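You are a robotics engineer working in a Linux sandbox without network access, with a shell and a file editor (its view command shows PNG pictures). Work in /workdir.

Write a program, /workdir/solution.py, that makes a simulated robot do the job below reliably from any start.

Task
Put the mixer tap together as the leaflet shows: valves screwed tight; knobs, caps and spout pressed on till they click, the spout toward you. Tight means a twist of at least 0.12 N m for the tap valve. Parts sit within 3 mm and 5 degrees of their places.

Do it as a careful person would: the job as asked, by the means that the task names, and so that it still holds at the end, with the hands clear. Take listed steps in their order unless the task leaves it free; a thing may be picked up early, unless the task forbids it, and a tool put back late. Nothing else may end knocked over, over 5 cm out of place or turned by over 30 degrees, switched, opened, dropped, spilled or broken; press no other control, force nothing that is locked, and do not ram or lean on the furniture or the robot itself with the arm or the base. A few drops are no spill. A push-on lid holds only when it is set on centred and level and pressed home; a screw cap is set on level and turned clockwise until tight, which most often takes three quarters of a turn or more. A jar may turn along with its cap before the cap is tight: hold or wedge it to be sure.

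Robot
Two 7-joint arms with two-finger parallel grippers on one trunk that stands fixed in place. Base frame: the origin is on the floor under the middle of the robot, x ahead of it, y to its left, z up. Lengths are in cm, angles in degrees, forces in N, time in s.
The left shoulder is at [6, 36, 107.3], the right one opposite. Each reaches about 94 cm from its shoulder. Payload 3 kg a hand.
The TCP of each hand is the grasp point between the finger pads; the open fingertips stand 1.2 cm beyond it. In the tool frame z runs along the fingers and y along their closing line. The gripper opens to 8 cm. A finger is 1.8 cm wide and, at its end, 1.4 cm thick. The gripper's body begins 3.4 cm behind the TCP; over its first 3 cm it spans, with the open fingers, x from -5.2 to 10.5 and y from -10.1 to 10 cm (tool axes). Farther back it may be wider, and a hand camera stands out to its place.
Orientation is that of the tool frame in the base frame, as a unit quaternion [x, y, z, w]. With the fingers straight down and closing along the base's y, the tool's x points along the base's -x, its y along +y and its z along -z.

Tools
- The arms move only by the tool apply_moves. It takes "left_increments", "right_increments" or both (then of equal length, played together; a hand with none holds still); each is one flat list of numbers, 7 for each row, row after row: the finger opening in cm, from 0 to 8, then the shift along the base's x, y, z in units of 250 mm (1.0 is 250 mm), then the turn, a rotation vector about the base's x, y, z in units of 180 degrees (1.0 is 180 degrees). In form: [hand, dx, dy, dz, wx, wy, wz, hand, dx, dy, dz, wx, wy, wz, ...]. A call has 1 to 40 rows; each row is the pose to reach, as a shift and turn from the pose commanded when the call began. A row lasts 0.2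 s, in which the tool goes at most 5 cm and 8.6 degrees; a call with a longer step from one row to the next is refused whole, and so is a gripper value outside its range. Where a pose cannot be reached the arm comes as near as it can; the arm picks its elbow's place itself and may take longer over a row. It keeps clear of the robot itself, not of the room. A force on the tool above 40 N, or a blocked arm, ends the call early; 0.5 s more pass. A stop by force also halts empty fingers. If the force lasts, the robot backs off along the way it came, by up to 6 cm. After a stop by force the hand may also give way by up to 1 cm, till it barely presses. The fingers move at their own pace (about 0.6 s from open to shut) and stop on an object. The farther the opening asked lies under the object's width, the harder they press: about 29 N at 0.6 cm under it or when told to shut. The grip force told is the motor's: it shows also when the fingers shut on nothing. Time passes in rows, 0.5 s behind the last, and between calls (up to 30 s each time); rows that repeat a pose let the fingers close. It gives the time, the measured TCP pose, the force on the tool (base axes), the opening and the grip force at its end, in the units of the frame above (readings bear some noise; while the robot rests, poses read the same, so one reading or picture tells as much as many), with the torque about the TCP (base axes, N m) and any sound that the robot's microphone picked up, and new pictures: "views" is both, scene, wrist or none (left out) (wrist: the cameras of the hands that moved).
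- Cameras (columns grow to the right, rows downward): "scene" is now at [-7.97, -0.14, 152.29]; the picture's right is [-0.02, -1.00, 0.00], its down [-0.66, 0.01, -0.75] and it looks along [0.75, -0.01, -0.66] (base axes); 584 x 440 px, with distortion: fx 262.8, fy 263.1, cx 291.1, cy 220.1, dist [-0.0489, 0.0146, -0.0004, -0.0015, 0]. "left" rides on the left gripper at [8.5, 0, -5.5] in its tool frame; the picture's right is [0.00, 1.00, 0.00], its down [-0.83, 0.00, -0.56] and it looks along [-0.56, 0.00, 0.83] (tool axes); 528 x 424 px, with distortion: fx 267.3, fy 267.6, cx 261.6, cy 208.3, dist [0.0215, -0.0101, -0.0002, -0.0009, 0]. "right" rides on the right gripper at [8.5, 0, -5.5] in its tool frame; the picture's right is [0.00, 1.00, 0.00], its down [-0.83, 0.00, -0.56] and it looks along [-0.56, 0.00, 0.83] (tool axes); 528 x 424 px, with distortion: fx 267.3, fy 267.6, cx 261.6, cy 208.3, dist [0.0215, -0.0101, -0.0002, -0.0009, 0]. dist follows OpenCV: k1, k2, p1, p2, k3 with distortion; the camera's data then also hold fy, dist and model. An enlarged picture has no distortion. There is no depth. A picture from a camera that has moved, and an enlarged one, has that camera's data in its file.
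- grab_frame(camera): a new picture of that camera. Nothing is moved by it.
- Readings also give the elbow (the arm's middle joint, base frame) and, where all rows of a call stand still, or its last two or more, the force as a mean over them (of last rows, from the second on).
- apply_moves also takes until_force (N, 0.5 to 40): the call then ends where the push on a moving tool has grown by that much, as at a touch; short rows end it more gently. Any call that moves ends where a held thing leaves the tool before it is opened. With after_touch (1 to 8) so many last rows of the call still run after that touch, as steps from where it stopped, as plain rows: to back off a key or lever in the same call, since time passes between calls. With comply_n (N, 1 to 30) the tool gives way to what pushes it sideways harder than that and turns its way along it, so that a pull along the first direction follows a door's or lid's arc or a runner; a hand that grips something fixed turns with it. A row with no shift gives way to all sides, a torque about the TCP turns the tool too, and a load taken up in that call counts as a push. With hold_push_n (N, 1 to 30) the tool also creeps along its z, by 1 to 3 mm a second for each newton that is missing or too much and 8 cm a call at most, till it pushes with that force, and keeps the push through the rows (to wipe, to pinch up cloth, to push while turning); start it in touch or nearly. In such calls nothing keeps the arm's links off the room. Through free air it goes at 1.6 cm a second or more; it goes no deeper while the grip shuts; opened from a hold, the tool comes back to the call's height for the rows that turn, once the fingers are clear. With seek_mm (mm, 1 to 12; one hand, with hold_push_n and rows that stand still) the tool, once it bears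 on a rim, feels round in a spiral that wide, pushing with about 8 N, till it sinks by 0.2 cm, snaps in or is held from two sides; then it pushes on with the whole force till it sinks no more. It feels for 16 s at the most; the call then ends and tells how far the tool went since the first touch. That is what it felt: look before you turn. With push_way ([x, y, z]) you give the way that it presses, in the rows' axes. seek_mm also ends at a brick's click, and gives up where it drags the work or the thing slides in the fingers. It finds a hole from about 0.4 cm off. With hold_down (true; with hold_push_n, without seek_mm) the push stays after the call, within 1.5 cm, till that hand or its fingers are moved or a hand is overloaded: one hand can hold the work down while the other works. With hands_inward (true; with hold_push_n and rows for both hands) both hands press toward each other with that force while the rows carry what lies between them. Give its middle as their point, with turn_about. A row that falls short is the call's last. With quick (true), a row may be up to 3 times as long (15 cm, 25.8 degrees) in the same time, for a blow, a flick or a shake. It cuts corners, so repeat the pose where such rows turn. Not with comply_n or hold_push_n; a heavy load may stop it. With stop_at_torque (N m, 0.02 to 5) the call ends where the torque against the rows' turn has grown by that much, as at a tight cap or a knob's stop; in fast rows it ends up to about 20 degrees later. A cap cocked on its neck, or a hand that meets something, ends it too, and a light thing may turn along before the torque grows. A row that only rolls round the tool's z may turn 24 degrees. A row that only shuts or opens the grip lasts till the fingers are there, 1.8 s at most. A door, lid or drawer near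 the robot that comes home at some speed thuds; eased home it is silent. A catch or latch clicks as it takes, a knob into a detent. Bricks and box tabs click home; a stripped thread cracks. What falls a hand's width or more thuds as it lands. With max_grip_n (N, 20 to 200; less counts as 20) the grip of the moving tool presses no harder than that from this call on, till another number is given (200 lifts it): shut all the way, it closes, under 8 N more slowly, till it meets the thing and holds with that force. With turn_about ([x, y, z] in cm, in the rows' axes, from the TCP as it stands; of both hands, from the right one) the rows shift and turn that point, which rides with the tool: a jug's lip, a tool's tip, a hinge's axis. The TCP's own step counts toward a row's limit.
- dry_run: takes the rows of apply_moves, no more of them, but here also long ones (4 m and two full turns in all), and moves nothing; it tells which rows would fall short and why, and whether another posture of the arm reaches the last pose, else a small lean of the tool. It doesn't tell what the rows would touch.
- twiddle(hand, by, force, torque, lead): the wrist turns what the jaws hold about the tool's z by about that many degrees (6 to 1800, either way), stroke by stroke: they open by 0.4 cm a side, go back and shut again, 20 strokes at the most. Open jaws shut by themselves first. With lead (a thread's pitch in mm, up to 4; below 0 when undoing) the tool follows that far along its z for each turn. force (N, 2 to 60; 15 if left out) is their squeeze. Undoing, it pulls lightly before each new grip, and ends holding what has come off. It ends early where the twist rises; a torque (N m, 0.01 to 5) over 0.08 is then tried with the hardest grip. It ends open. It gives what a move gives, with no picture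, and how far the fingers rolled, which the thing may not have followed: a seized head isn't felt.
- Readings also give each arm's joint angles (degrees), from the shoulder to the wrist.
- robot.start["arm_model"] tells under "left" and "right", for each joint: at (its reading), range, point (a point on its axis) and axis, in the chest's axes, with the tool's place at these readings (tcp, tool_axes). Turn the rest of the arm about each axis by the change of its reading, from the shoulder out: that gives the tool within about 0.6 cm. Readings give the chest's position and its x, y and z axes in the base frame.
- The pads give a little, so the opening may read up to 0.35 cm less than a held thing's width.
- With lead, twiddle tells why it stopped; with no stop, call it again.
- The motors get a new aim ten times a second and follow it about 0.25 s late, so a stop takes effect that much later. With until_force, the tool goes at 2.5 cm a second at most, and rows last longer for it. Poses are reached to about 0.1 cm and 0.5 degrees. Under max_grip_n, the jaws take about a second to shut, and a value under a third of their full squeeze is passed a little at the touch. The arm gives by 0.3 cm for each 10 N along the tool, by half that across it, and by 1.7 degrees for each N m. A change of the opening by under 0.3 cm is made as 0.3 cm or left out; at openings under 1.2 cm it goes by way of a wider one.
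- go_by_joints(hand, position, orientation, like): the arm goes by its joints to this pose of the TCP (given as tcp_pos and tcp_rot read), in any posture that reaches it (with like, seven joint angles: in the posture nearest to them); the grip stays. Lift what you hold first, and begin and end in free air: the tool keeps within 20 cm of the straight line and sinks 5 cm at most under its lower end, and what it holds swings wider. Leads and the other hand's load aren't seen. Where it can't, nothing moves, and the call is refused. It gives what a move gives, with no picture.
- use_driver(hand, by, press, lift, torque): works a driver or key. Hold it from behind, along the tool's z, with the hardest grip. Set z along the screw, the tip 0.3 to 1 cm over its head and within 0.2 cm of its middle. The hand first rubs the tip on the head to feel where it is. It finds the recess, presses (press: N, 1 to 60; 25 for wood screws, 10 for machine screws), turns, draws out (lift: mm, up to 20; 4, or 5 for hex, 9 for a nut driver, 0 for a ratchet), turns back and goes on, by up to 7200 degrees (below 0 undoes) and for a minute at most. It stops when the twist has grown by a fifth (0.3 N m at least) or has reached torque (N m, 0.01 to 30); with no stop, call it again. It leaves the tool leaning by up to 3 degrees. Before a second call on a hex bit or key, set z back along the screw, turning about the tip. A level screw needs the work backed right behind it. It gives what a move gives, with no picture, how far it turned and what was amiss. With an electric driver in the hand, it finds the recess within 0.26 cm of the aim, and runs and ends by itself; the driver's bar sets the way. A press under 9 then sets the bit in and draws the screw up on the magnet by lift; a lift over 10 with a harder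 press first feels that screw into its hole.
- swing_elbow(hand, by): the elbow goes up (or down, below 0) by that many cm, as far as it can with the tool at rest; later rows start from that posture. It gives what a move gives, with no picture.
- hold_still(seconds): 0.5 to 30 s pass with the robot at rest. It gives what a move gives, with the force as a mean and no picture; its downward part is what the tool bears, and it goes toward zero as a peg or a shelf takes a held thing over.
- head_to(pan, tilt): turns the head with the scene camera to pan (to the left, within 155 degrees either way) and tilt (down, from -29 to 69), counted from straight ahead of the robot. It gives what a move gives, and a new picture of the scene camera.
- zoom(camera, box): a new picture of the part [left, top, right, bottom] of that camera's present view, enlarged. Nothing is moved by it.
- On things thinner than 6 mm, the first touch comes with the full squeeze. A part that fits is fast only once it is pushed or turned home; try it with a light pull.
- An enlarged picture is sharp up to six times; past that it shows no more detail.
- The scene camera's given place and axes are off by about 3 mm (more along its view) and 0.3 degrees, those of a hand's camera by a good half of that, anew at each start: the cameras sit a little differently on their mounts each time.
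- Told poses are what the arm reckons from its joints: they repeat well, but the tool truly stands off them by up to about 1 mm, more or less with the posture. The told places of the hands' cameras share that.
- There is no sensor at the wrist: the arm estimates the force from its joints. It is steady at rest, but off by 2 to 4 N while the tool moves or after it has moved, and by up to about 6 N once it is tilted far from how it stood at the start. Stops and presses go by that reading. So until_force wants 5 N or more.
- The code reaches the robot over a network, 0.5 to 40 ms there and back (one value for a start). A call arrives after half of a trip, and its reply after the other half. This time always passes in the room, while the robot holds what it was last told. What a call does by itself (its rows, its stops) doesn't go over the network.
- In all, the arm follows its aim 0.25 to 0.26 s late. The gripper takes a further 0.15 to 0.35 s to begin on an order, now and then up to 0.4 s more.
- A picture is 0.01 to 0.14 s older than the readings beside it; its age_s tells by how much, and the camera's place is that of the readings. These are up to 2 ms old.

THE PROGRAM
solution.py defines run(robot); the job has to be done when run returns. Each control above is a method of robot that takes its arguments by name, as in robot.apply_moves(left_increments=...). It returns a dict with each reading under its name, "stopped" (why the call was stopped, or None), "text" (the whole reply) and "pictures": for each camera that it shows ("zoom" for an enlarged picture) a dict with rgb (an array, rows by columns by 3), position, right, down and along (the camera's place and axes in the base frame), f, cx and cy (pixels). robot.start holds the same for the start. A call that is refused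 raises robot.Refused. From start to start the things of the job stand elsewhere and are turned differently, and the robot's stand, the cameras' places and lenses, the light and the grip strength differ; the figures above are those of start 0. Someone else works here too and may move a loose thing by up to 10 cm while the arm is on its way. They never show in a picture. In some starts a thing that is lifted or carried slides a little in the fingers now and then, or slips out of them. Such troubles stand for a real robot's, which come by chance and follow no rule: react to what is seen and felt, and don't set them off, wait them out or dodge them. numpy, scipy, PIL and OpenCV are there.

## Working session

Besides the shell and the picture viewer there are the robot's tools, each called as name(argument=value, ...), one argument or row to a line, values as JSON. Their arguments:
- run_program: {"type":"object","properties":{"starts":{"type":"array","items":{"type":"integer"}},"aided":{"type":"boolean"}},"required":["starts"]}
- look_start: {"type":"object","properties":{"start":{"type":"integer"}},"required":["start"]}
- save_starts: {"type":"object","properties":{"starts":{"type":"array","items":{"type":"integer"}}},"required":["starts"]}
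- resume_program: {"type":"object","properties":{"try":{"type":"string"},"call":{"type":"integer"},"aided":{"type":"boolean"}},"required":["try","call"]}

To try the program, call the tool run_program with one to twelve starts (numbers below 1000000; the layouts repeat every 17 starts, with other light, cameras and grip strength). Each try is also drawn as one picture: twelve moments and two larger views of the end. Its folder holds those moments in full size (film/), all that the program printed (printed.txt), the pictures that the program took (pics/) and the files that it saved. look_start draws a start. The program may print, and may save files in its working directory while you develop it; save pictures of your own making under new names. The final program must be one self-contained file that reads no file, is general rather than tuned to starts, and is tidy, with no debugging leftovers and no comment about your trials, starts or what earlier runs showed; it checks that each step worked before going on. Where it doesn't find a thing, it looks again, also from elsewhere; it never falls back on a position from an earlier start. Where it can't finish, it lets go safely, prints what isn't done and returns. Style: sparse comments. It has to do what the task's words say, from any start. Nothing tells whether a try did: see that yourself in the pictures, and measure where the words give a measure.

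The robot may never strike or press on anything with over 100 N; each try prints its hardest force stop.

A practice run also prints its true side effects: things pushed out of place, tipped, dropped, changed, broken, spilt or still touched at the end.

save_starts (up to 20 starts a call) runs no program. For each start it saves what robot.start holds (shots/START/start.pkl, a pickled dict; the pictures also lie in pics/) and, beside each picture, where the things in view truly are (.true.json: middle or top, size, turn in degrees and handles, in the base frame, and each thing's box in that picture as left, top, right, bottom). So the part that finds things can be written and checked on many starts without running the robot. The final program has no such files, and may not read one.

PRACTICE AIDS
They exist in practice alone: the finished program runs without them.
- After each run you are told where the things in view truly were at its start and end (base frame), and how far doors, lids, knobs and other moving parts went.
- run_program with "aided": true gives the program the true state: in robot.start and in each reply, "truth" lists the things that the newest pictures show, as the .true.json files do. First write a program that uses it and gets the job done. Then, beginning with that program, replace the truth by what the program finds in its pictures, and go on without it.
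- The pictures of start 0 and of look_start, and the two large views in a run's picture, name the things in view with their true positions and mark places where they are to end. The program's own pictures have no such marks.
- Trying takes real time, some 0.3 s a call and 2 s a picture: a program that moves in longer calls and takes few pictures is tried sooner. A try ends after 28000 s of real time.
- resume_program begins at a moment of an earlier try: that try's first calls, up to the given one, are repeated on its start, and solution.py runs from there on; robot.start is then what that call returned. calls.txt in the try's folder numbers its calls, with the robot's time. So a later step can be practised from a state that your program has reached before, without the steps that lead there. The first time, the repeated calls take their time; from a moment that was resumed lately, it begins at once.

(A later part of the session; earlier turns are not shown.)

```bash
cd /workdir && cat src/22_fit.py src/25_parts.py src/27_find.py
```

```text
def outline(view, shape, pose, spacing):
    """The shape's edge points that the view can show, in the shape's axes."""
    pts, tangents = shape.edges(pose.local(view.pos), spacing)
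    world = pose.apply(pts)
    shown = view.inside(view.project(world)) & ~view.blocked(world)
    return pts[shown], tangents[shown]


def grid(*spans, step):
    return np.array(list(itertools.product(*[np.arange(-s, s + 1e-6, step) if s else [0.0] for s in spans])))


def search(views, shape, poses, shifts, blur, bonus=0.0, spacing=0.25):
    """The best of the given poses and shifts, with its share of supported edge."""
    best = -1.0, poses[0]
    for pose in poses:
        total, count = np.zeros(len(shifts)), 0
        for view in views:
            pts, tangents = outline(view, shape, pose, spacing)
            if len(pts):
                total += view.support(pose.apply(pts), tangents @ pose.r.T, blur * view.scale(pose.p), shifts).sum(1)
                count += len(pts)
        total = total / max(count, 1) + bonus
        k = np.argmax(total)
        if count > 8 and total[k] > best[0]:
            best = total[k], pose + shifts[k]
    return best


def refine(views, shape, pose, slack, basis=np.eye(3), reaches=(6, 4, 3, 2)):
    """The fitted pose and its support. slack: play in shift and turn along the basis' axes."""
    def moved(x):
        return Pose(pose.p + basis @ x[:3], from_rotvec(basis @ x[3:]) @ pose.r)

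    def model(pts, tangents):
        return lambda x: (moved(x).apply(pts), tangents @ moved(x).r.T)

    x = np.zeros(6)
    for reach in reaches:
        shown = [(view, outline(view, shape, moved(x), 0.1)) for view in views]
        items = [(view, model(*edges)) for view, edges in shown if len(edges[0]) > 8]
        if not items:
            return 0.0, pose
        x = polish(items, x, slack, reach)
    return float(np.concatenate([view.support(*m(x), 1.5)[0] for view, m in items]).mean()), moved(x)
# ---------------------------------------------------------------- the kit
# Heights count from a part's foot, and on the tap and the rack from the table.

BOARD, BODY, SIDE, CENTRE, LIP = 3.0, 5.6, 7.4, 9.8, 0.3
SPREAD, DOTS = 7.6, 3.7
RACK, RIDGE, SOCKET, SOCKET_FLOOR = 1.4, 2.2, 3.3, 1.2


def post(radius, height):
    return Solid((0, -height), (radius, -height, 0), (radius, -0.09), (radius - 0.09, 0), (1.1, 0),
                 (1.1, LIP), (1.045, LIP), (0.96, 0.14), (0.96, -1.3, 0), (0, -1.3))


def seat(side):
    """The middle of a post's shoulder in the tap's axes: x to the back, y to the red side."""
    return np.array([0, side * SPREAD, SIDE if side else CENTRE])


def dot(side):
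    return np.array([-DOTS, side * SPREAD, BOARD])


SIDE_POST, CENTRE_POST = post(1.6, SIDE - BODY), post(1.5, CENTRE - BODY)
DOT = Solid((0, 0), (0.65, 0, 0), (0.65, 0.02), (0, 0.02))
TAP = Group((seat(0), CENTRE_POST), *((seat(s), SIDE_POST) for s in (1, -1)), *((dot(s), DOT) for s in (1, -1)),
            (0 * Z, Blocks([((-4.7, -11.4, 0), (4.7, 11.4, BOARD - 0.02)), ((-2.4, -9, 0), (2.4, 9, BODY - 0.1))])))
SPOUT_STAND = Solid((0, RACK), (2.2, RACK), (2.2, SOCKET), (1.5, SOCKET), (1.5, 4.48), (0.95, 4.95), (0.89, 4.96, 0),
                    (0.89, 11, 0), (0, 11))


def spread(pts, count):
    """So many of the points, each as far as can be from those before it."""
    chosen, gap = [], np.linalg.norm(pts - pts.mean(0), axis=1)
    for _ in range(count):
        chosen.append(pts[np.argmax(gap)])
        gap = np.minimum(gap, np.linalg.norm(pts - chosen[-1], axis=1))
    return np.array(chosen)


class Kind:
    """A sort of part: its shape and colour, the width gripped, and the fingertips' height on it."""

    def __init__(self, name, colour, width, tips, shape):
        self.name, self.colour, self.width, self.tips, self.shape = name, colour, width, tips, shape
        self.skin = shape.skin()
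        self.soft = colour == "black"
        self.middle = shape.top / 2 * Z
        patch = self.skin[self.skin[:, 2] > (shape.top - 0.45 if colour == "grey" else 0.15)]
        self.patch = spread(patch, 130)

    def rests(self):
        """The poses in which it can lie on a table, its middle over the origin and its axis toward x."""
        side = self.skin[np.abs(self.skin[:, 1]) < 1e-6][:, ::2]
        hull = cv2.convexHull(side.astype(np.float32))[:, 0].astype(float)
        hull = cv2.approxPolyDP(hull.astype(np.float32), 0.03, True)[:, 0].astype(float)
        weight = np.array([0, np.average(side[:, 1], weights=np.abs(side[:, 0]) + 1e-3)])
        poses = []
        for a, b in zip(hull, np.roll(hull, -1, 0)):
            along = unit(b - a)
            up = unit(weight - a - along * ((weight - a) @ along))
            if norm(b - a) > 0.55 and 0 < (weight - a) @ along < norm(b - a) and up[0] < 1e-3:
                rot = turn(Y, angle(np.array([up[0], 0, up[1]]), Z))
                poses.append(Pose([-(rot @ self.middle)[0], 0, -a @ up], rot))
        return sorted(poses, key=lambda p: -p.axis[2])


O_RING = Solid((1.15, 0.1), (1.24, 0), (1.41, 0), (1.51, 0.1), (1.51, 0.3), (1.41, 0.4), (1.24, 0.4), (1.15, 0.3))
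BUTTON = Solid((0, 0), (0.89, 0, 0), (0.97, 0.09), (0.97, 0.68, 0), (1.3, 0.68), (1.3, 1.29), (1.1, 1.5), (0, 1.5))

INSERT = Kind("flow insert", "green", 1.76, 0.8, Solid(
    (0, 0), (0.79, 0), (0.88, 0.09), (0.88, 1.51), (0.79, 1.6), (0, 1.6)))
COLLAR = Kind("spout collar", "grey", 4.6, 0.2, Solid(
    (1.56, 0, 0), (2.3, 0), (2.3, 0.7), (2.0, 1.3), (1.56, 1.3)))
JUMPER = Kind("washer jumper", "brass", 0.6, 1.6, Solid(
    (0, 0), (0.79, 0, 0), (0.855, 0.065), (0.855, 0.4), (0.855, 0.65), (0.3, 0.65, 0), (0.3, 2.83), (0.23, 2.9),
    (0, 2.9)))
SEAL = Kind("valve seal", "black", 3.0, 0.03, O_RING)
RING = Kind("spout ring", "white", 3.0, 0.03, O_RING)
VALVE = Kind("tap valve", "brass", 0.8, 3.1, Nut(
    2.2, 1.06, 2.3, (0, 1.5), (0.37, 1.5, 0), (0.37, 0.2), (0.55, 0), (0.82, 0), (0.92, 0.1, 0), (0.92, 0.85),
    (1.5, 0.85), (1.5, 1.06), (0.7, 1.06, 0), (0.7, 2.3), (0.7, 2.88, 0), (0.63, 2.95), (0.4, 2.95, 0),
    (0.4, 4.4), (0.3, 4.5), (0, 4.5)))
SHROUD = Kind("valve shroud", "grey", 4.05, 2.0, Solid(
    (1.9, 0, 0), (2.1, 0), (1.985, 3.85), (1.795, 4.2), (0.765, 4.2), (0.765, 4.1, 0), (1.8, 4.0, 0)))
KNOB = Kind("tap knob", "grey", 4.5, 0.9, Solid(
    (0, 0), (2.15, 0, 0), (2.15, 2.6, 0), (2.0, 3.1), (1.135, 3.1), (1.03, 3.0), (1.03, 2.5, 0), (0, 2.5)))
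RED_CAP = Kind("red index cap", "red", 2.6, 0.72, BUTTON)
BLUE_CAP = Kind("blue index cap", "blue", 2.6, 0.72, BUTTON)
SPOUT = Kind("swan-neck spout", "grey", 1.8, 12.5, SwanNeck(
    0.89, 10.0, 4.5, 7.7, (0, 0), (0.7, 0, 0), (0.9, 0.25), (0.9, 2.1, 0), (1.5, 2.1), (1.5, 3.28), (0.95, 3.75),
    (0, 3.75)))
KIT = [INSERT, COLLAR, JUMPER, JUMPER, SEAL, SEAL, RING, VALVE, VALVE,
       SHROUD, SHROUD, KNOB, KNOB, RED_CAP, BLUE_CAP, SPOUT]
# ---------------------------------------------------------------- finding things

def circle(radius, count=12):
    return radius * np.array([heading(a) for a in np.arange(count) * 360 / count])


def find_tap(view):
    """The tap's pose from the brass mouths of its side posts and the dots beside them, or None."""
    mask = cv2.morphologyEx(view.paint("brass").astype(np.uint8), cv2.MORPH_CLOSE, np.ones((7, 7), np.uint8))
    _, _, stats, _ = cv2.connectedComponentsWithStats(mask)
    stats = stats[1:][np.argsort(-stats[1:, 4])[:20]]
    mouths = view.on_level(stats[:, :2] + stats[:, 2:4] / 2, view.pos[2] - 1) - view.pos
    best = 0.3, None
    for (left, wide), (right, _) in itertools.permutations(zip(mouths, stats[:, 2]), 2):
        drop = 2 * SPREAD / max(norm(left - right), 1e-6)
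        pose = Pose(view.pos + drop * (left + right) / 2 - (SIDE + LIP) * Z, turn(Z, bearing(left - right) - 90))
        if not 45 < pose.p[2] < 105 or not 1.2 < wide / view.scale(view.pos + drop * left) < 3.2:
            continue
        marks = [view.painted(colour, pose.apply(dot(side) + grid(1, 1, 0, step=0.25)))
                 for colour, side in (("red", 1), ("blue", -1))]
        if max(marks) > 0.08:
            sight = unit(pose.p - view.pos)
            poses = [pose @ Pose(0 * Z, turn(Z, a)) + d * sight for a in (-1.5, 0, 1.5) for d in (-2, 0, 2)]
            _, pose = search([view], TAP, poses, grid(0.5, 0.5, 0, step=0.1), 0.1)
            best = max(best, refine([view], TAP, pose, [3, 3, 3, 0, 0, 3], reaches=(4, 3, 2)), key=lambda b: b[0])
    return best[1]


def colour_fit(view, colour, pts, shifts=np.zeros((1, 3))):
    """For each shift, a bonus for the colour being on the points and not around them."""
    inside = view.painted(colour, shifts[:, None] + pts[:45])
    if colour in ("grey", "white"):
        return 0.1 * (inside - 0.7)
    middle = pts.mean(0)
    across = frame(view.pos - middle)[:, :2]
    cells = grid(3.2, 3.2, step=0.4)
    gap = np.linalg.norm(cells[:, None] - (pts - middle) @ across, axis=2).min(1)
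    halo = middle + cells[(gap > 0.45) & (gap < 1.3)] @ across.T
    return 0.6 * (inside - 0.7) - 1.5 * view.painted(colour, shifts[:, None] + halo)


def scan(view, shape, colour, patch, rests, spots):
    """Fitted (merit, pose) of a shape that rests over one of the spots, the best first."""
    least = 0.3 if colour in ("grey", "white") else 0.45
    spots = spots[view.inside(view.project(spots), 5)]
    spots = spots[view.painted(colour, spots[:, None] + np.vstack([r.apply(patch[:12]) for r in rests[::4]])) > 0.15]
    spots = spots[view.painted("wood", spots[:, None] + circle(shape.radius + 1)) > 0.3]
    spots = spots[~view.blocked(spots + rests[0].apply(patch.mean(0)))]
    found = []
    for rest in rests:
        near = spots[view.painted(colour, spots[:, None] + rest.apply(patch[:45])) > least]
        blocks = np.unique(near[:, :2] // 3, axis=0, return_inverse=True)[1].ravel()
        for block in set(blocks):
            here = near[blocks == block]
            pose = rest + here.mean(0)
            shifts = (here[:, None] - here.mean(0) + grid(0.13, 0.13, 0, step=0.13)).reshape(-1, 3)
            found.append(search([view], shape, [pose], shifts, 0.09, colour_fit(view, colour, pose.apply(patch), shifts)))
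    fitted = []
    for merit, pose in sorted(found, key=lambda f: -f[0]):
        if merit > 0.17 and len(fitted) < 6 and all(norm(pose.p - p.p) > 2.5 for _, p in fitted):
            if shown_share(view, shape, pose) > 0.5:
                support, pose = settle([view], shape, pose, 0.2, (3, 2, 2))
                merit = support * shown_share(view, shape, pose) + colour_fit(view, colour, pose.apply(patch))[0]
                fitted.append((merit, pose))
    return sorted(fitted, key=lambda f: -f[0])


def shown_share(view, shape, pose):
    """One if the view shows most of the shape's edges, less if it doesn't."""
    whole = len(shape.edges(pose.local(view.pos), 0.4)[0])
    return min(1.0, len(outline(view, shape, pose, 0.4)[0]) / (0.8 * whole + 1e-9))


def settle(views, shape, pose, span, reaches=(6, 4, 3, 2), lift=0.05):
    """Fits a shape that rests on something level and lies within span of the pose."""
    rolls = range(0, 60, 12) if isinstance(shape, Nut) else (0,)
    turns = (0,) if angle(pose.axis, Z) % 177 < 3 and not isinstance(shape, SwanNeck) else (-6, 0, 6)
    middle = pose.apply(shape.top / 2 * Z) if not isinstance(shape, SwanNeck) else pose.p
    poses = [about(pose, middle, turn(Z, a) @ turn(pose.axis, roll)) for a in turns for roll in rolls]
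    step = max(0.04, span / 22)
    _, pose = search(views, shape, poses, grid(span, span, 0, step=step), step)
    return refine(views, shape, pose, [1, 1, lift, 0, 0, 8], reaches=reaches)


def turned(rest, step=12):
    """A resting pose in all the headings that look different."""
    return [Pose(0 * Z, turn(Z, a)) @ rest for a in (range(0, 360, step) if abs(rest.axis[2]) < 0.99 else (0,))]


def find_parts(view, kind, spots, fallen=False):
    """Where the picture shows a kind of part over the spots on the table, as (support, pose)."""
    if kind is SPOUT:
        patch = circle(1.2, 12) + 4.7 * Z
        stands = scan(view, SPOUT_STAND, "grey", patch, [Pose(0 * Z)], spots)
        found = []
        for _, stand in stands[:3]:
            poses = [Pose(stand.p + SOCKET_FLOOR * Z, turn(Z, a) @ turn(Y, 2)) for a in range(0, 360, 5)]
            _, pose = search([view], kind.shape, poses, grid(0.1, 0.1, 0, step=0.1), 0.15)
            found.append(refine([view], kind.shape, pose, [0.2, 0.2, 0.05, 2, 2, 8]))
        return found
    rests = kind.rests()
    if kind.shape is O_RING:
        rests = [Pose(h * Z) for h in ((RIDGE, RACK, 0) if fallen else (RIDGE,))]
    elif not fallen:
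        rests = [r for r in rests if 95 < angle(r.axis, Z) < 120] if kind is VALVE else rests[:1]
    return [f for rest in rests for f in scan(view, kind.shape, kind.colour, kind.patch, turned(rest), spots)]
```

```bash
cd /workdir && cat src/30_arm.py src/35_room.py src/40_hand.py
```

```text
# ---------------------------------------------------------------- kinematics

def spin(axes, radians):
    """Rotation matrices about unit axes, for arrays of either."""
    k = np.cross(np.eye(3), np.asarray(axes, float)[..., None, :])
    a = np.asarray(radians, float)[..., None, None]
    return np.eye(3) + np.sin(a) * k + (1 - np.cos(a)) * (k @ k)


def swing(a, b):
    """The shortest rotation that takes direction a to direction b."""
    axis = np.cross(a, b)
    return turn(unit(axis) if norm(axis) > 1e-9 else frame(a)[:, 0], angle(a, b))


def twist(first, second):
    """The roll about the tool's z between two orientations."""
    return bearing((swing(first[:, 2], second[:, 2]) @ first).T @ second[:, 0])


class Arm:
    """Forward and inverse kinematics of one arm, for many poses at once."""

    def __init__(self, start, name):
        model = start["arm_model"][name]
        chest, origin = np.array(start["chest axes"], float), np.array(start["chest position"], float)
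        self.home = np.array(model["at"], float)
        self.points = origin + np.array(model["point"]) @ chest
        self.axes = unit(np.array(model["axis"]) @ chest)
        self.tcp = origin + np.array(model["tcp"]) @ chest
        self.tool = Rotation.from_matrix((np.array(model["tool_axes"]) @ chest).T).as_matrix()
        self.shoulder = self.points[1]
        self.low, self.high = (np.array(model["range"], float) + [5, -5]).T
        self.low[3] = 40

    def forward(self, q):
        steps = spin(self.axes, np.radians(q - self.home))
        rot, shift = np.tile(np.eye(3), (len(q), 1, 1)), np.zeros((len(q), 3))
        points, axes = [], []
        for i in range(7):
            points.append(rot @ self.points[i] + shift)
            axes.append(rot @ self.axes[i])
            rot = rot @ steps[:, i]
            shift = points[-1] - rot @ self.points[i]
        return rot @ self.tcp + shift, rot @ self.tool, np.stack(points, 1), np.stack(axes, 1)

    def guess(self, pos, rot):
        wrist = pos - 20 * rot[:, :, 2] - self.shoulder
        q = np.tile([0.0, 20, 0, 95, 0, 65, 0], (len(pos), 1))
        q[:, 0] = np.degrees(np.arctan2(wrist[:, 1], wrist[:, 0])) * self.axes[0, 2]
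        _, now, _, axes = self.forward(q)
        bent = spin(unit(np.cross(now[:, :, 2], rot[:, :, 2])),
                    np.arccos(np.clip((now[:, :, 2] * rot[:, :, 2]).sum(1), -1, 1))) @ now
        roll = np.degrees(np.arctan2((np.cross(bent[:, :, 0], rot[:, :, 0]) * rot[:, :, 2]).sum(1),
                                     (bent[:, :, 0] * rot[:, :, 0]).sum(1)))
        middle = (self.low[6] + self.high[6]) / 2
        q[:, 6] = middle + wrap(roll * np.sign((axes[:, 6] * now[:, :, 2]).sum(1)) - middle)
        return q

    def solve(self, pos, rot, q=None):
        """Joint angles for each pose, and whether the pose is reached."""
        q = np.clip(self.guess(pos, rot) if q is None else q, self.low, self.high)
        for i in range(36):
            now, tool, points, axes = self.forward(q)
            miss = np.hstack([(pos - now) / 30,
                              Rotation.from_matrix(rot @ tool.transpose(0, 2, 1)).as_rotvec()])
            jac = np.concatenate([np.cross(axes, now[:, None] - points) / 30, axes], 2)
            free = np.ones_like(q)
            rest = np.radians(q) * [0, 0, -0.3, 0, -0.05, 0, 0] * (i < 24)
            for _ in range(2):
                j = jac * free[..., None]
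                left = miss - np.einsum("nj,njk->nk", rest, j)
                gram = j.transpose(0, 2, 1) @ j + 1e-3 * np.eye(6)
                step = rest * free + (j @ np.linalg.solve(gram, left[..., None]))[..., 0]
                free = free * ~(((q <= self.low) & (step < 0)) | ((q >= self.high) & (step > 0)))
            step /= np.maximum(1, np.abs(step).max(1, keepdims=True) / 0.35)
            q = np.clip(q + np.degrees(step), self.low, self.high)
        return q, np.abs(miss).max(1) < 0.002

    def roll_between(self, q0, q1):
        """The tool's roll, with its winding, on the way from one posture to another."""
        tools = self.forward(np.linspace(q0, q1, 9))[1]
        summed = sum(twist(a, b) for a, b in zip(tools, tools[1:]))
        return summed + wrap(twist(tools[0], tools[-1]) - summed)
# ---------------------------------------------------------------- clearance

class Gripper(Blocks):
    """The hand as boxes in the tool's axes, for a given opening."""
    FINGER = [((-0.9, 0, -0.6), (0.9, 1.42, 1.2)), ((-1, 0.6, -1.6), (1, 2.0, -0.6)),
              ((-1.1, 0.6, -3.4), (1.1, 2.7, -1.6))]
    PALM = [((-2.0, -10.2, -5), (2.0, 10.2, -3.4)), ((-2.7, -10.4, -10), (2.7, 10.4, -5)),
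            ((-5.2, -1.9, -8), (-2.7, 1.9, -3.9)), ((6.9, -1.4, -7.7), (10.5, 1.4, -4.0)),
            ((2.7, -0.8, -10), (7.5, 0.8, -7))]
    WRIST = [((-4.5, -2.6, -26), (4.5, 2.6, -10)), ((-3.2, -11, -17), (3.2, 11, -10))]

    def __init__(self, opening):
        right = np.array(self.FINGER) + opening / 2 * Y
        self.fingers = np.vstack([right, np.sort(right * [1, -1, 1], axis=1)])
        super().__init__(np.vstack([self.fingers, self.PALM[:2]]) + [[-0.03], [0.03]])

    def skin(self):
        return np.vstack([box_skin(self.fingers, 0.7), PALM_SKIN])


def box_gap(boxes, pts):
    low, high = np.asarray(boxes, float).transpose(1, 0, 2)[:, :, None]
    return float(np.linalg.norm(np.maximum(np.maximum(low - pts, pts - high), 0), axis=2).min())


def palm_gap(tool, pts):
    return box_gap(Gripper.PALM + Gripper.WRIST, tool.local(pts))


def box_skin(boxes, spacing):
    out = []
    for low, high in np.asarray(boxes, float):
        counts = np.ceil((high - low) / spacing).astype(int)
        cells = np.array(list(itertools.product(*[range(c + 1) for c in counts]))) / counts
        out.append(low + (high - low) * cells[((cells == 0) | (cells == 1)).any(1)])
    return np.vstack(out)


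PALM_SKIN = np.vstack([box_skin(Gripper.PALM, 1.0), box_skin(Gripper.WRIST, 2.0)])


def cramp(room):
    """The cost of working with so little room."""
    return np.interp(room, [-2, -0.01, 0, 0.25, 0.5, 0.75, 1, 1.5, 2, 3], [400, 100, 40, 14, 6, 3, 1.6, 0.6, 0.2, 0])


class Relief:
    """A height map of all that stands on the table, which tells how much room a shape has."""
    CELL, ORIGIN, SIZE = 0.25, np.array([5.0, -85.0]), (680, 520)
    GAPS = (0.25, 0.5, 0.75, 1.0, 1.5, 2.0, 3.0)

    def __init__(self, table):
        self.table = table
        self.heights = np.zeros(self.SIZE, np.float32)
        self.layers = None

    def cells(self, pts):
        index = np.round((pts[..., :2] - self.ORIGIN) / self.CELL).astype(int)
        return np.clip(index[..., 1], 0, self.SIZE[0] - 1), np.clip(index[..., 0], 0, self.SIZE[1] - 1)

    def add(self, pts):
        np.maximum.at(self.heights, self.cells(pts), pts[:, 2])

    def add_slab(self, pose, back, front, half, top):
        x, y = np.meshgrid(np.arange(back, front + 0.1, 0.15), np.arange(-half, half + 0.1, 0.15))
        self.add(pose.apply(np.stack([x.ravel(), y.ravel(), top + 0 * x.ravel()], 1)))

    def add_disc(self, centre, radius):
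        pts = grid(radius, radius, 0, step=0.15)
        self.add(centre + pts[np.linalg.norm(pts, axis=1) <= radius])

    def room(self, pos, rot, skin):
        """For each pose the gap between the skin and the relief, up to 3; below 0 if they meet."""
        if self.layers is None:
            self.layers = [cv2.morphologyEx(self.heights, cv2.MORPH_CLOSE, np.ones((3, 3), np.uint8))]
            for before, gap in zip((0,) + self.GAPS, self.GAPS):
                size = 2 * round((gap - before) / self.CELL) + 1
                disc = cv2.getStructuringElement(cv2.MORPH_ELLIPSE, (size, size))
                self.layers.append(cv2.dilate(self.layers[-1], disc) + 0.85 * (gap - before))
        pts = pos[:, None] + skin @ rot.transpose(0, 2, 1)
        cells, z = self.cells(pts), pts[..., 2]
        depth = (self.layers[0][cells] - z).max(1)
        room = np.where(depth > 0, -0.1 - 0.3 * depth, 0)
        for gap, layer in zip(self.GAPS, self.layers[1:]):
            room = np.where((z > layer[cells]).all(1), gap, room)
        behind = skin[:, 2] < -3.3
        return np.minimum(room, z[:, behind].min(1, initial=999) - self.table)


def clutter(view, tap, known):
    """A relief of whatever else stands on the table. known: points on the things that are accounted for."""
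    relief = Relief(tap.p[2])
    rows, cols = np.indices(Relief.SIZE)
    ground = np.dstack([np.dstack([cols, rows]) * Relief.CELL + Relief.ORIGIN, np.full(Relief.SIZE, relief.table)])

    def morph(mask, operation, cm):
        size = 2 * round(cm / Relief.CELL / 2) + 1
        return cv2.morphologyEx(mask, operation, cv2.getStructuringElement(cv2.MORPH_ELLIPSE, (size, size)))

    px = view.project(ground)
    colour = sample(view.log(2.0), px)
    warmth = colour[..., 0] - colour[..., 2]
    warm = warmth > 0.8 * np.median(warmth[relief.cells(tap.apply(grid(12, 25, 0, step=1)))])
    ours = np.zeros(Relief.SIZE, np.uint8)
    ours[relief.cells(view.on_level(view.project(known), relief.table))] = 1
    ours = morph(ours, cv2.MORPH_DILATE, 2.5)
    wood = ours | (sample(view.paint("wood"), px) > 0.5)
    labels = cv2.connectedComponents(morph(ours | (wood & warm), cv2.MORPH_OPEN, 6))[1]
    top = np.argwhere(labels == max(labels[relief.cells(tap.p)], 1))[:, ::-1]
    table = cv2.fillConvexPoly(np.zeros_like(ours), cv2.convexHull(np.ascontiguousarray(top, np.int32)), 1)
    other = morph(morph(1 - wood, cv2.MORPH_OPEN, 0.5), cv2.MORPH_CLOSE, 4)
    standing = other & morph(table, cv2.MORPH_ERODE, 3) & view.inside(px)
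    for height in range(2, 30, 2):
        relief.heights[standing > 0] = relief.table + max(height, 6)
        standing &= other[relief.cells(view.on_level(view.project(ground + height * Z), relief.table))]
        if height % 4 == 0 and height > 6:
            standing = morph(standing, cv2.MORPH_ERODE, 1)
    return relief
# ---------------------------------------------------------------- hands

DOWN = np.diag([-1.0, 1.0, -1.0])
CAMERA = Pose([8.5, 0, -5.5], unit(np.array([[0, 1, 0], [-0.827, 0, -0.562], [-0.562, 0, 0.827]])).T)


class Trouble(Exception):
    """A step didn't work out."""


def pad_edges(opening):
    """The edges of the finger pads that the hand's camera sees."""
    pieces = []
    for side in (-1, 1):
        for a, b in (((0.87, 0.93, -0.5), (0.87, 0.93, 0.6)), ((0.87, 1.405, -0.5), (0.87, 1.405, 0.6)),
                     ((-0.87, 0.1, -0.59), (-0.87, 0.7, -0.59)), ((0.87, 0.1, -0.583), (0.87, 0.8, -0.583)),
                     ((0.75, 0.1, 1.02), (0.75, 1.1, 1.02))):
            pieces.append(segment(*((np.array([a, b]) + opening / 2 * Y) * [1, side, 1]), 0.07))
    return joined(pieces)


def zoom_box(pic, camera, point, half):
    """The part of a camera's plain picture that spans half cm around the point."""
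    rows, cols = pic["rgb"].shape[:2]
    v = camera.local(point)
    depth = max(v[2], 1.0)
    size = np.clip(pic["f"] * half / depth / rows, 1 / 12, 0.5) * np.array([cols, rows])
    middle = np.clip(pic["f"] * v[:2] / depth + [pic["cx"], pic["cy"]], size, [cols, rows] - size)
    return [float(c) for c in np.concatenate([middle - size, middle + size])]


class Hand:
    def __init__(self, robot, readings, name):
        self.robot, self.readings, self.name = robot, readings, name
        self.arm = Arm(robot.start, name)
        self.lens = robot.start["pictures"][name]
        self.mount = CAMERA
        self.grip = min(8.0, self.opening)
        self.load = None

    def reading(self, key):
        return np.array(self.readings[f"{self.name}_{key}"], float)

    @property
    def pose(self):
        return Pose(self.reading("tcp_pos"), Rotation.from_quat(self.reading("tcp_rot")).as_matrix())

    @property
    def opening(self):
        return float(self.reading("opening"))

    def call(self, control, **arguments):
        reply = getattr(self.robot, control)(**arguments)
        self.readings.update(reply)
        return reply

    def play(self, poses, **options):
        """Runs through the poses, one to a row."""
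        while True:
            start, rows = self.pose, []
            for pose in poses[:40]:
                w = rotvec(pose.r @ start.r.T)
                if norm(w) > 150:
                    break
                rows.append([self.grip, *((pose.p - start.p) / 25), *(w / 180)])
            poses = poses[len(rows):]
            reply = self.call("apply_moves", **{f"{self.name}_increments": [float(v) for r in rows for v in r]},
                              **options)
            if reply["stopped"] or not poses:
                return reply

    def line(self, goal, step=4.0, hold=1, **options):
        start = self.pose
        w = rotvec(goal.r @ start.r.T)
        count = int(max(1, np.ceil(norm(goal.p - start.p) / step), np.ceil(norm(w) / 7)))
        shares = np.minimum(np.arange(1, count + hold + 1) / count, 1)
        return self.play([Pose(start.p + s * (goal.p - start.p), from_rotvec(s * w) @ start.r) for s in shares],
                         **options)

    def jaws(self, opening, **options):
        self.grip = float(np.clip(opening, 0, 8))
        return self.call("apply_moves", **{f"{self.name}_increments": [self.grip, 0, 0, 0, 0, 0, 0] * 3}, **options)

    def route(self, goal, posture, level):
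        """Poses that rise to a level, sweep round the shoulder and come down on the goal."""
        start, shoulder = self.pose, self.arm.shoulder
        roll = self.arm.roll_between(self.reading("joint angles"), posture)
        lean = rotvec(swing(start.axis, goal.axis))
        roll += wrap(twist(start.r, goal.r) - roll)
        ends = np.array([[bearing(p - shoulder), norm((p - shoulder)[:2])] for p in (start.p, goal.p)])
        length = np.hypot(np.radians(np.ptp(ends[:, 0])) * ends[:, 1].max(), np.ptp(ends[:, 1]))
        count = int(np.ceil(max(1, length / 4, np.hypot(roll, norm(lean)) / 7.5)))
        sweep = []
        for s in np.arange(count + 1) / count:
            way, radius = ends[0] + s * (ends[1] - ends[0])
            sweep.append(Pose([*(shoulder + radius * heading(way))[:2], level],
                              from_rotvec(s * lean) @ start.r @ turn(Z, s * roll)))
        rise, fall = ([end + (level - end.p[2]) * s * Z
                       for s in np.linspace(0, 1, int(np.ceil(abs(level - end.p[2]) / 3.5)), endpoint=False)]
                      for end in (start, goal))
        return rise[1:], sweep, fall[::-1]

    def skin(self):
        skin = Gripper(max(self.opening, self.grip)).skin()
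        return skin if self.load is None else np.vstack([skin, self.load.held.apply(self.load.kind.skin[::3])])

    def rate(self, poses, opening, relief, hover=6.0):
        """The cost of each tool pose in room, strain and turning; infinite out of reach."""
        pos, rot = np.array([p.p for p in poses]), np.array([p.r for p in poses])
        cost = np.full(len(poses), np.inf)
        near = np.flatnonzero(np.linalg.norm(pos - 20.7 * rot[:, :, 2] - self.arm.shoulder, axis=1) < 82)
        if len(near):
            q, reached = self.arm.solve(pos[near], rot[near])
            near, q = near[reached], q[reached]
        if len(near):
            high, reached = self.arm.solve(pos[near] + hover * Z, rot[near], q)
            near, q, high = near[reached], q[reached], high[reached]
        if len(near):
            spare = np.minimum(np.minimum(q, high) - self.arm.low, self.arm.high - np.maximum(q, high))
            strain = (np.maximum(0, 1 - spare / 14) ** 2) @ [4, 4, 4, 3, 4, 4, 6] + (q[:, 2] / 30) ** 2
            turning = np.abs(q[:, 6] - self.reading("joint angles")[6]) / 300
            cost[near] = strain + turning + cramp(relief.room(pos[near], rot[near], Gripper(opening).skin()))
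        return cost

    def travel(self, goal, relief):
        """Goes to the goal by the lowest way that clears the relief."""
        posture, reached = self.arm.solve(goal.p[None], goal.r[None])
        if not reached[0]:
            raise Trouble(f"out of the {self.name} arm's reach")
        skin, best = self.skin(), None
        for lift in (0, 2, 4, 7, 10, 14, 19, 25):
            rise, sweep, fall = self.route(goal, posture[0], max(goal.p[2], self.pose.p[2]) + lift)
            pos, rot = np.array([s.p for s in sweep]), np.array([s.r for s in sweep])
            halfway = (pos[1:] + pos[:-1]) / 2
            room = relief.room(np.vstack([pos[1:-1], halfway]), np.vstack([rot[1:-1], rot[1:]]), skin).min()
            if best is None or room > best[0]:
                best = room, rise + sweep + fall + [goal, goal]
            if room >= (1.5 if len(sweep) > 2 else 0.5):
                break
        if best[0] <= 0:
            raise Trouble(f"no free way for the {self.name} hand")
        reply = self.play(best[1])
        if reply["stopped"] or norm(self.pose.p - goal.p) > 1 or norm(rotvec(self.pose.r @ goal.r.T)) > 3:
            raise Trouble(f"the {self.name} hand didn't get there ({reply['stopped']})")

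    def look(self, point, half):
        tool = self.pose
        camera = tool @ self.mount
        reply = self.robot.zoom(camera=self.name, box=zoom_box(self.lens, camera, point, half))
        view = View(reply["pictures"]["zoom"])
        view.pos, view.axes = camera.p, camera.r.T
        view.screens = [(tool, Gripper(self.opening))]
        return view

    def calibrate(self):
        """Finds how the camera sits on its mount from the pads, which it sees at two openings."""
        shots = []
        for opening, sides in ((7.0, (-1, 1)), (2.0, (0,))):
            self.jaws(opening)
            self.jaws(opening)
            for side in sides:
                view = self.look(self.pose.apply([0.1, side * (opening / 2 + 0.6), 0.15]), 1.5 if side else 2.2)
                view.pos, view.axes = CAMERA.p, CAMERA.r.T
                pts, tangents = pad_edges(self.opening)
                shown = view.inside(view.project(pts))
                shots.append((view, pts[shown], tangents[shown]))
        shifts = grid(0.6, 0.6, 0.6, step=0.04)
        votes = sum(view.support(pts[::3], tangents[::3], 5, shifts).sum(1) for view, pts, tangents in shots)
        x = np.concatenate([shifts[np.argmax(votes)], np.zeros(3)])
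        items = [(view, lambda y, p=pts, t=tangents: (Pose(y[:3], from_rotvec(y[3:])).apply(p), t))
                 for view, pts, tangents in shots]
        for reach in (12, 8, 5, 3, 3, 2):
            x = polish(items, x, [1, 1, 1, 0.2, 0.01, 0.2], reach)
        self.mount = Pose(x[:3], from_rotvec(x[3:])).inverse() @ CAMERA
        note("mount", self.name, x, pics=[(v, m(x)[0]) for v, m in items])
```

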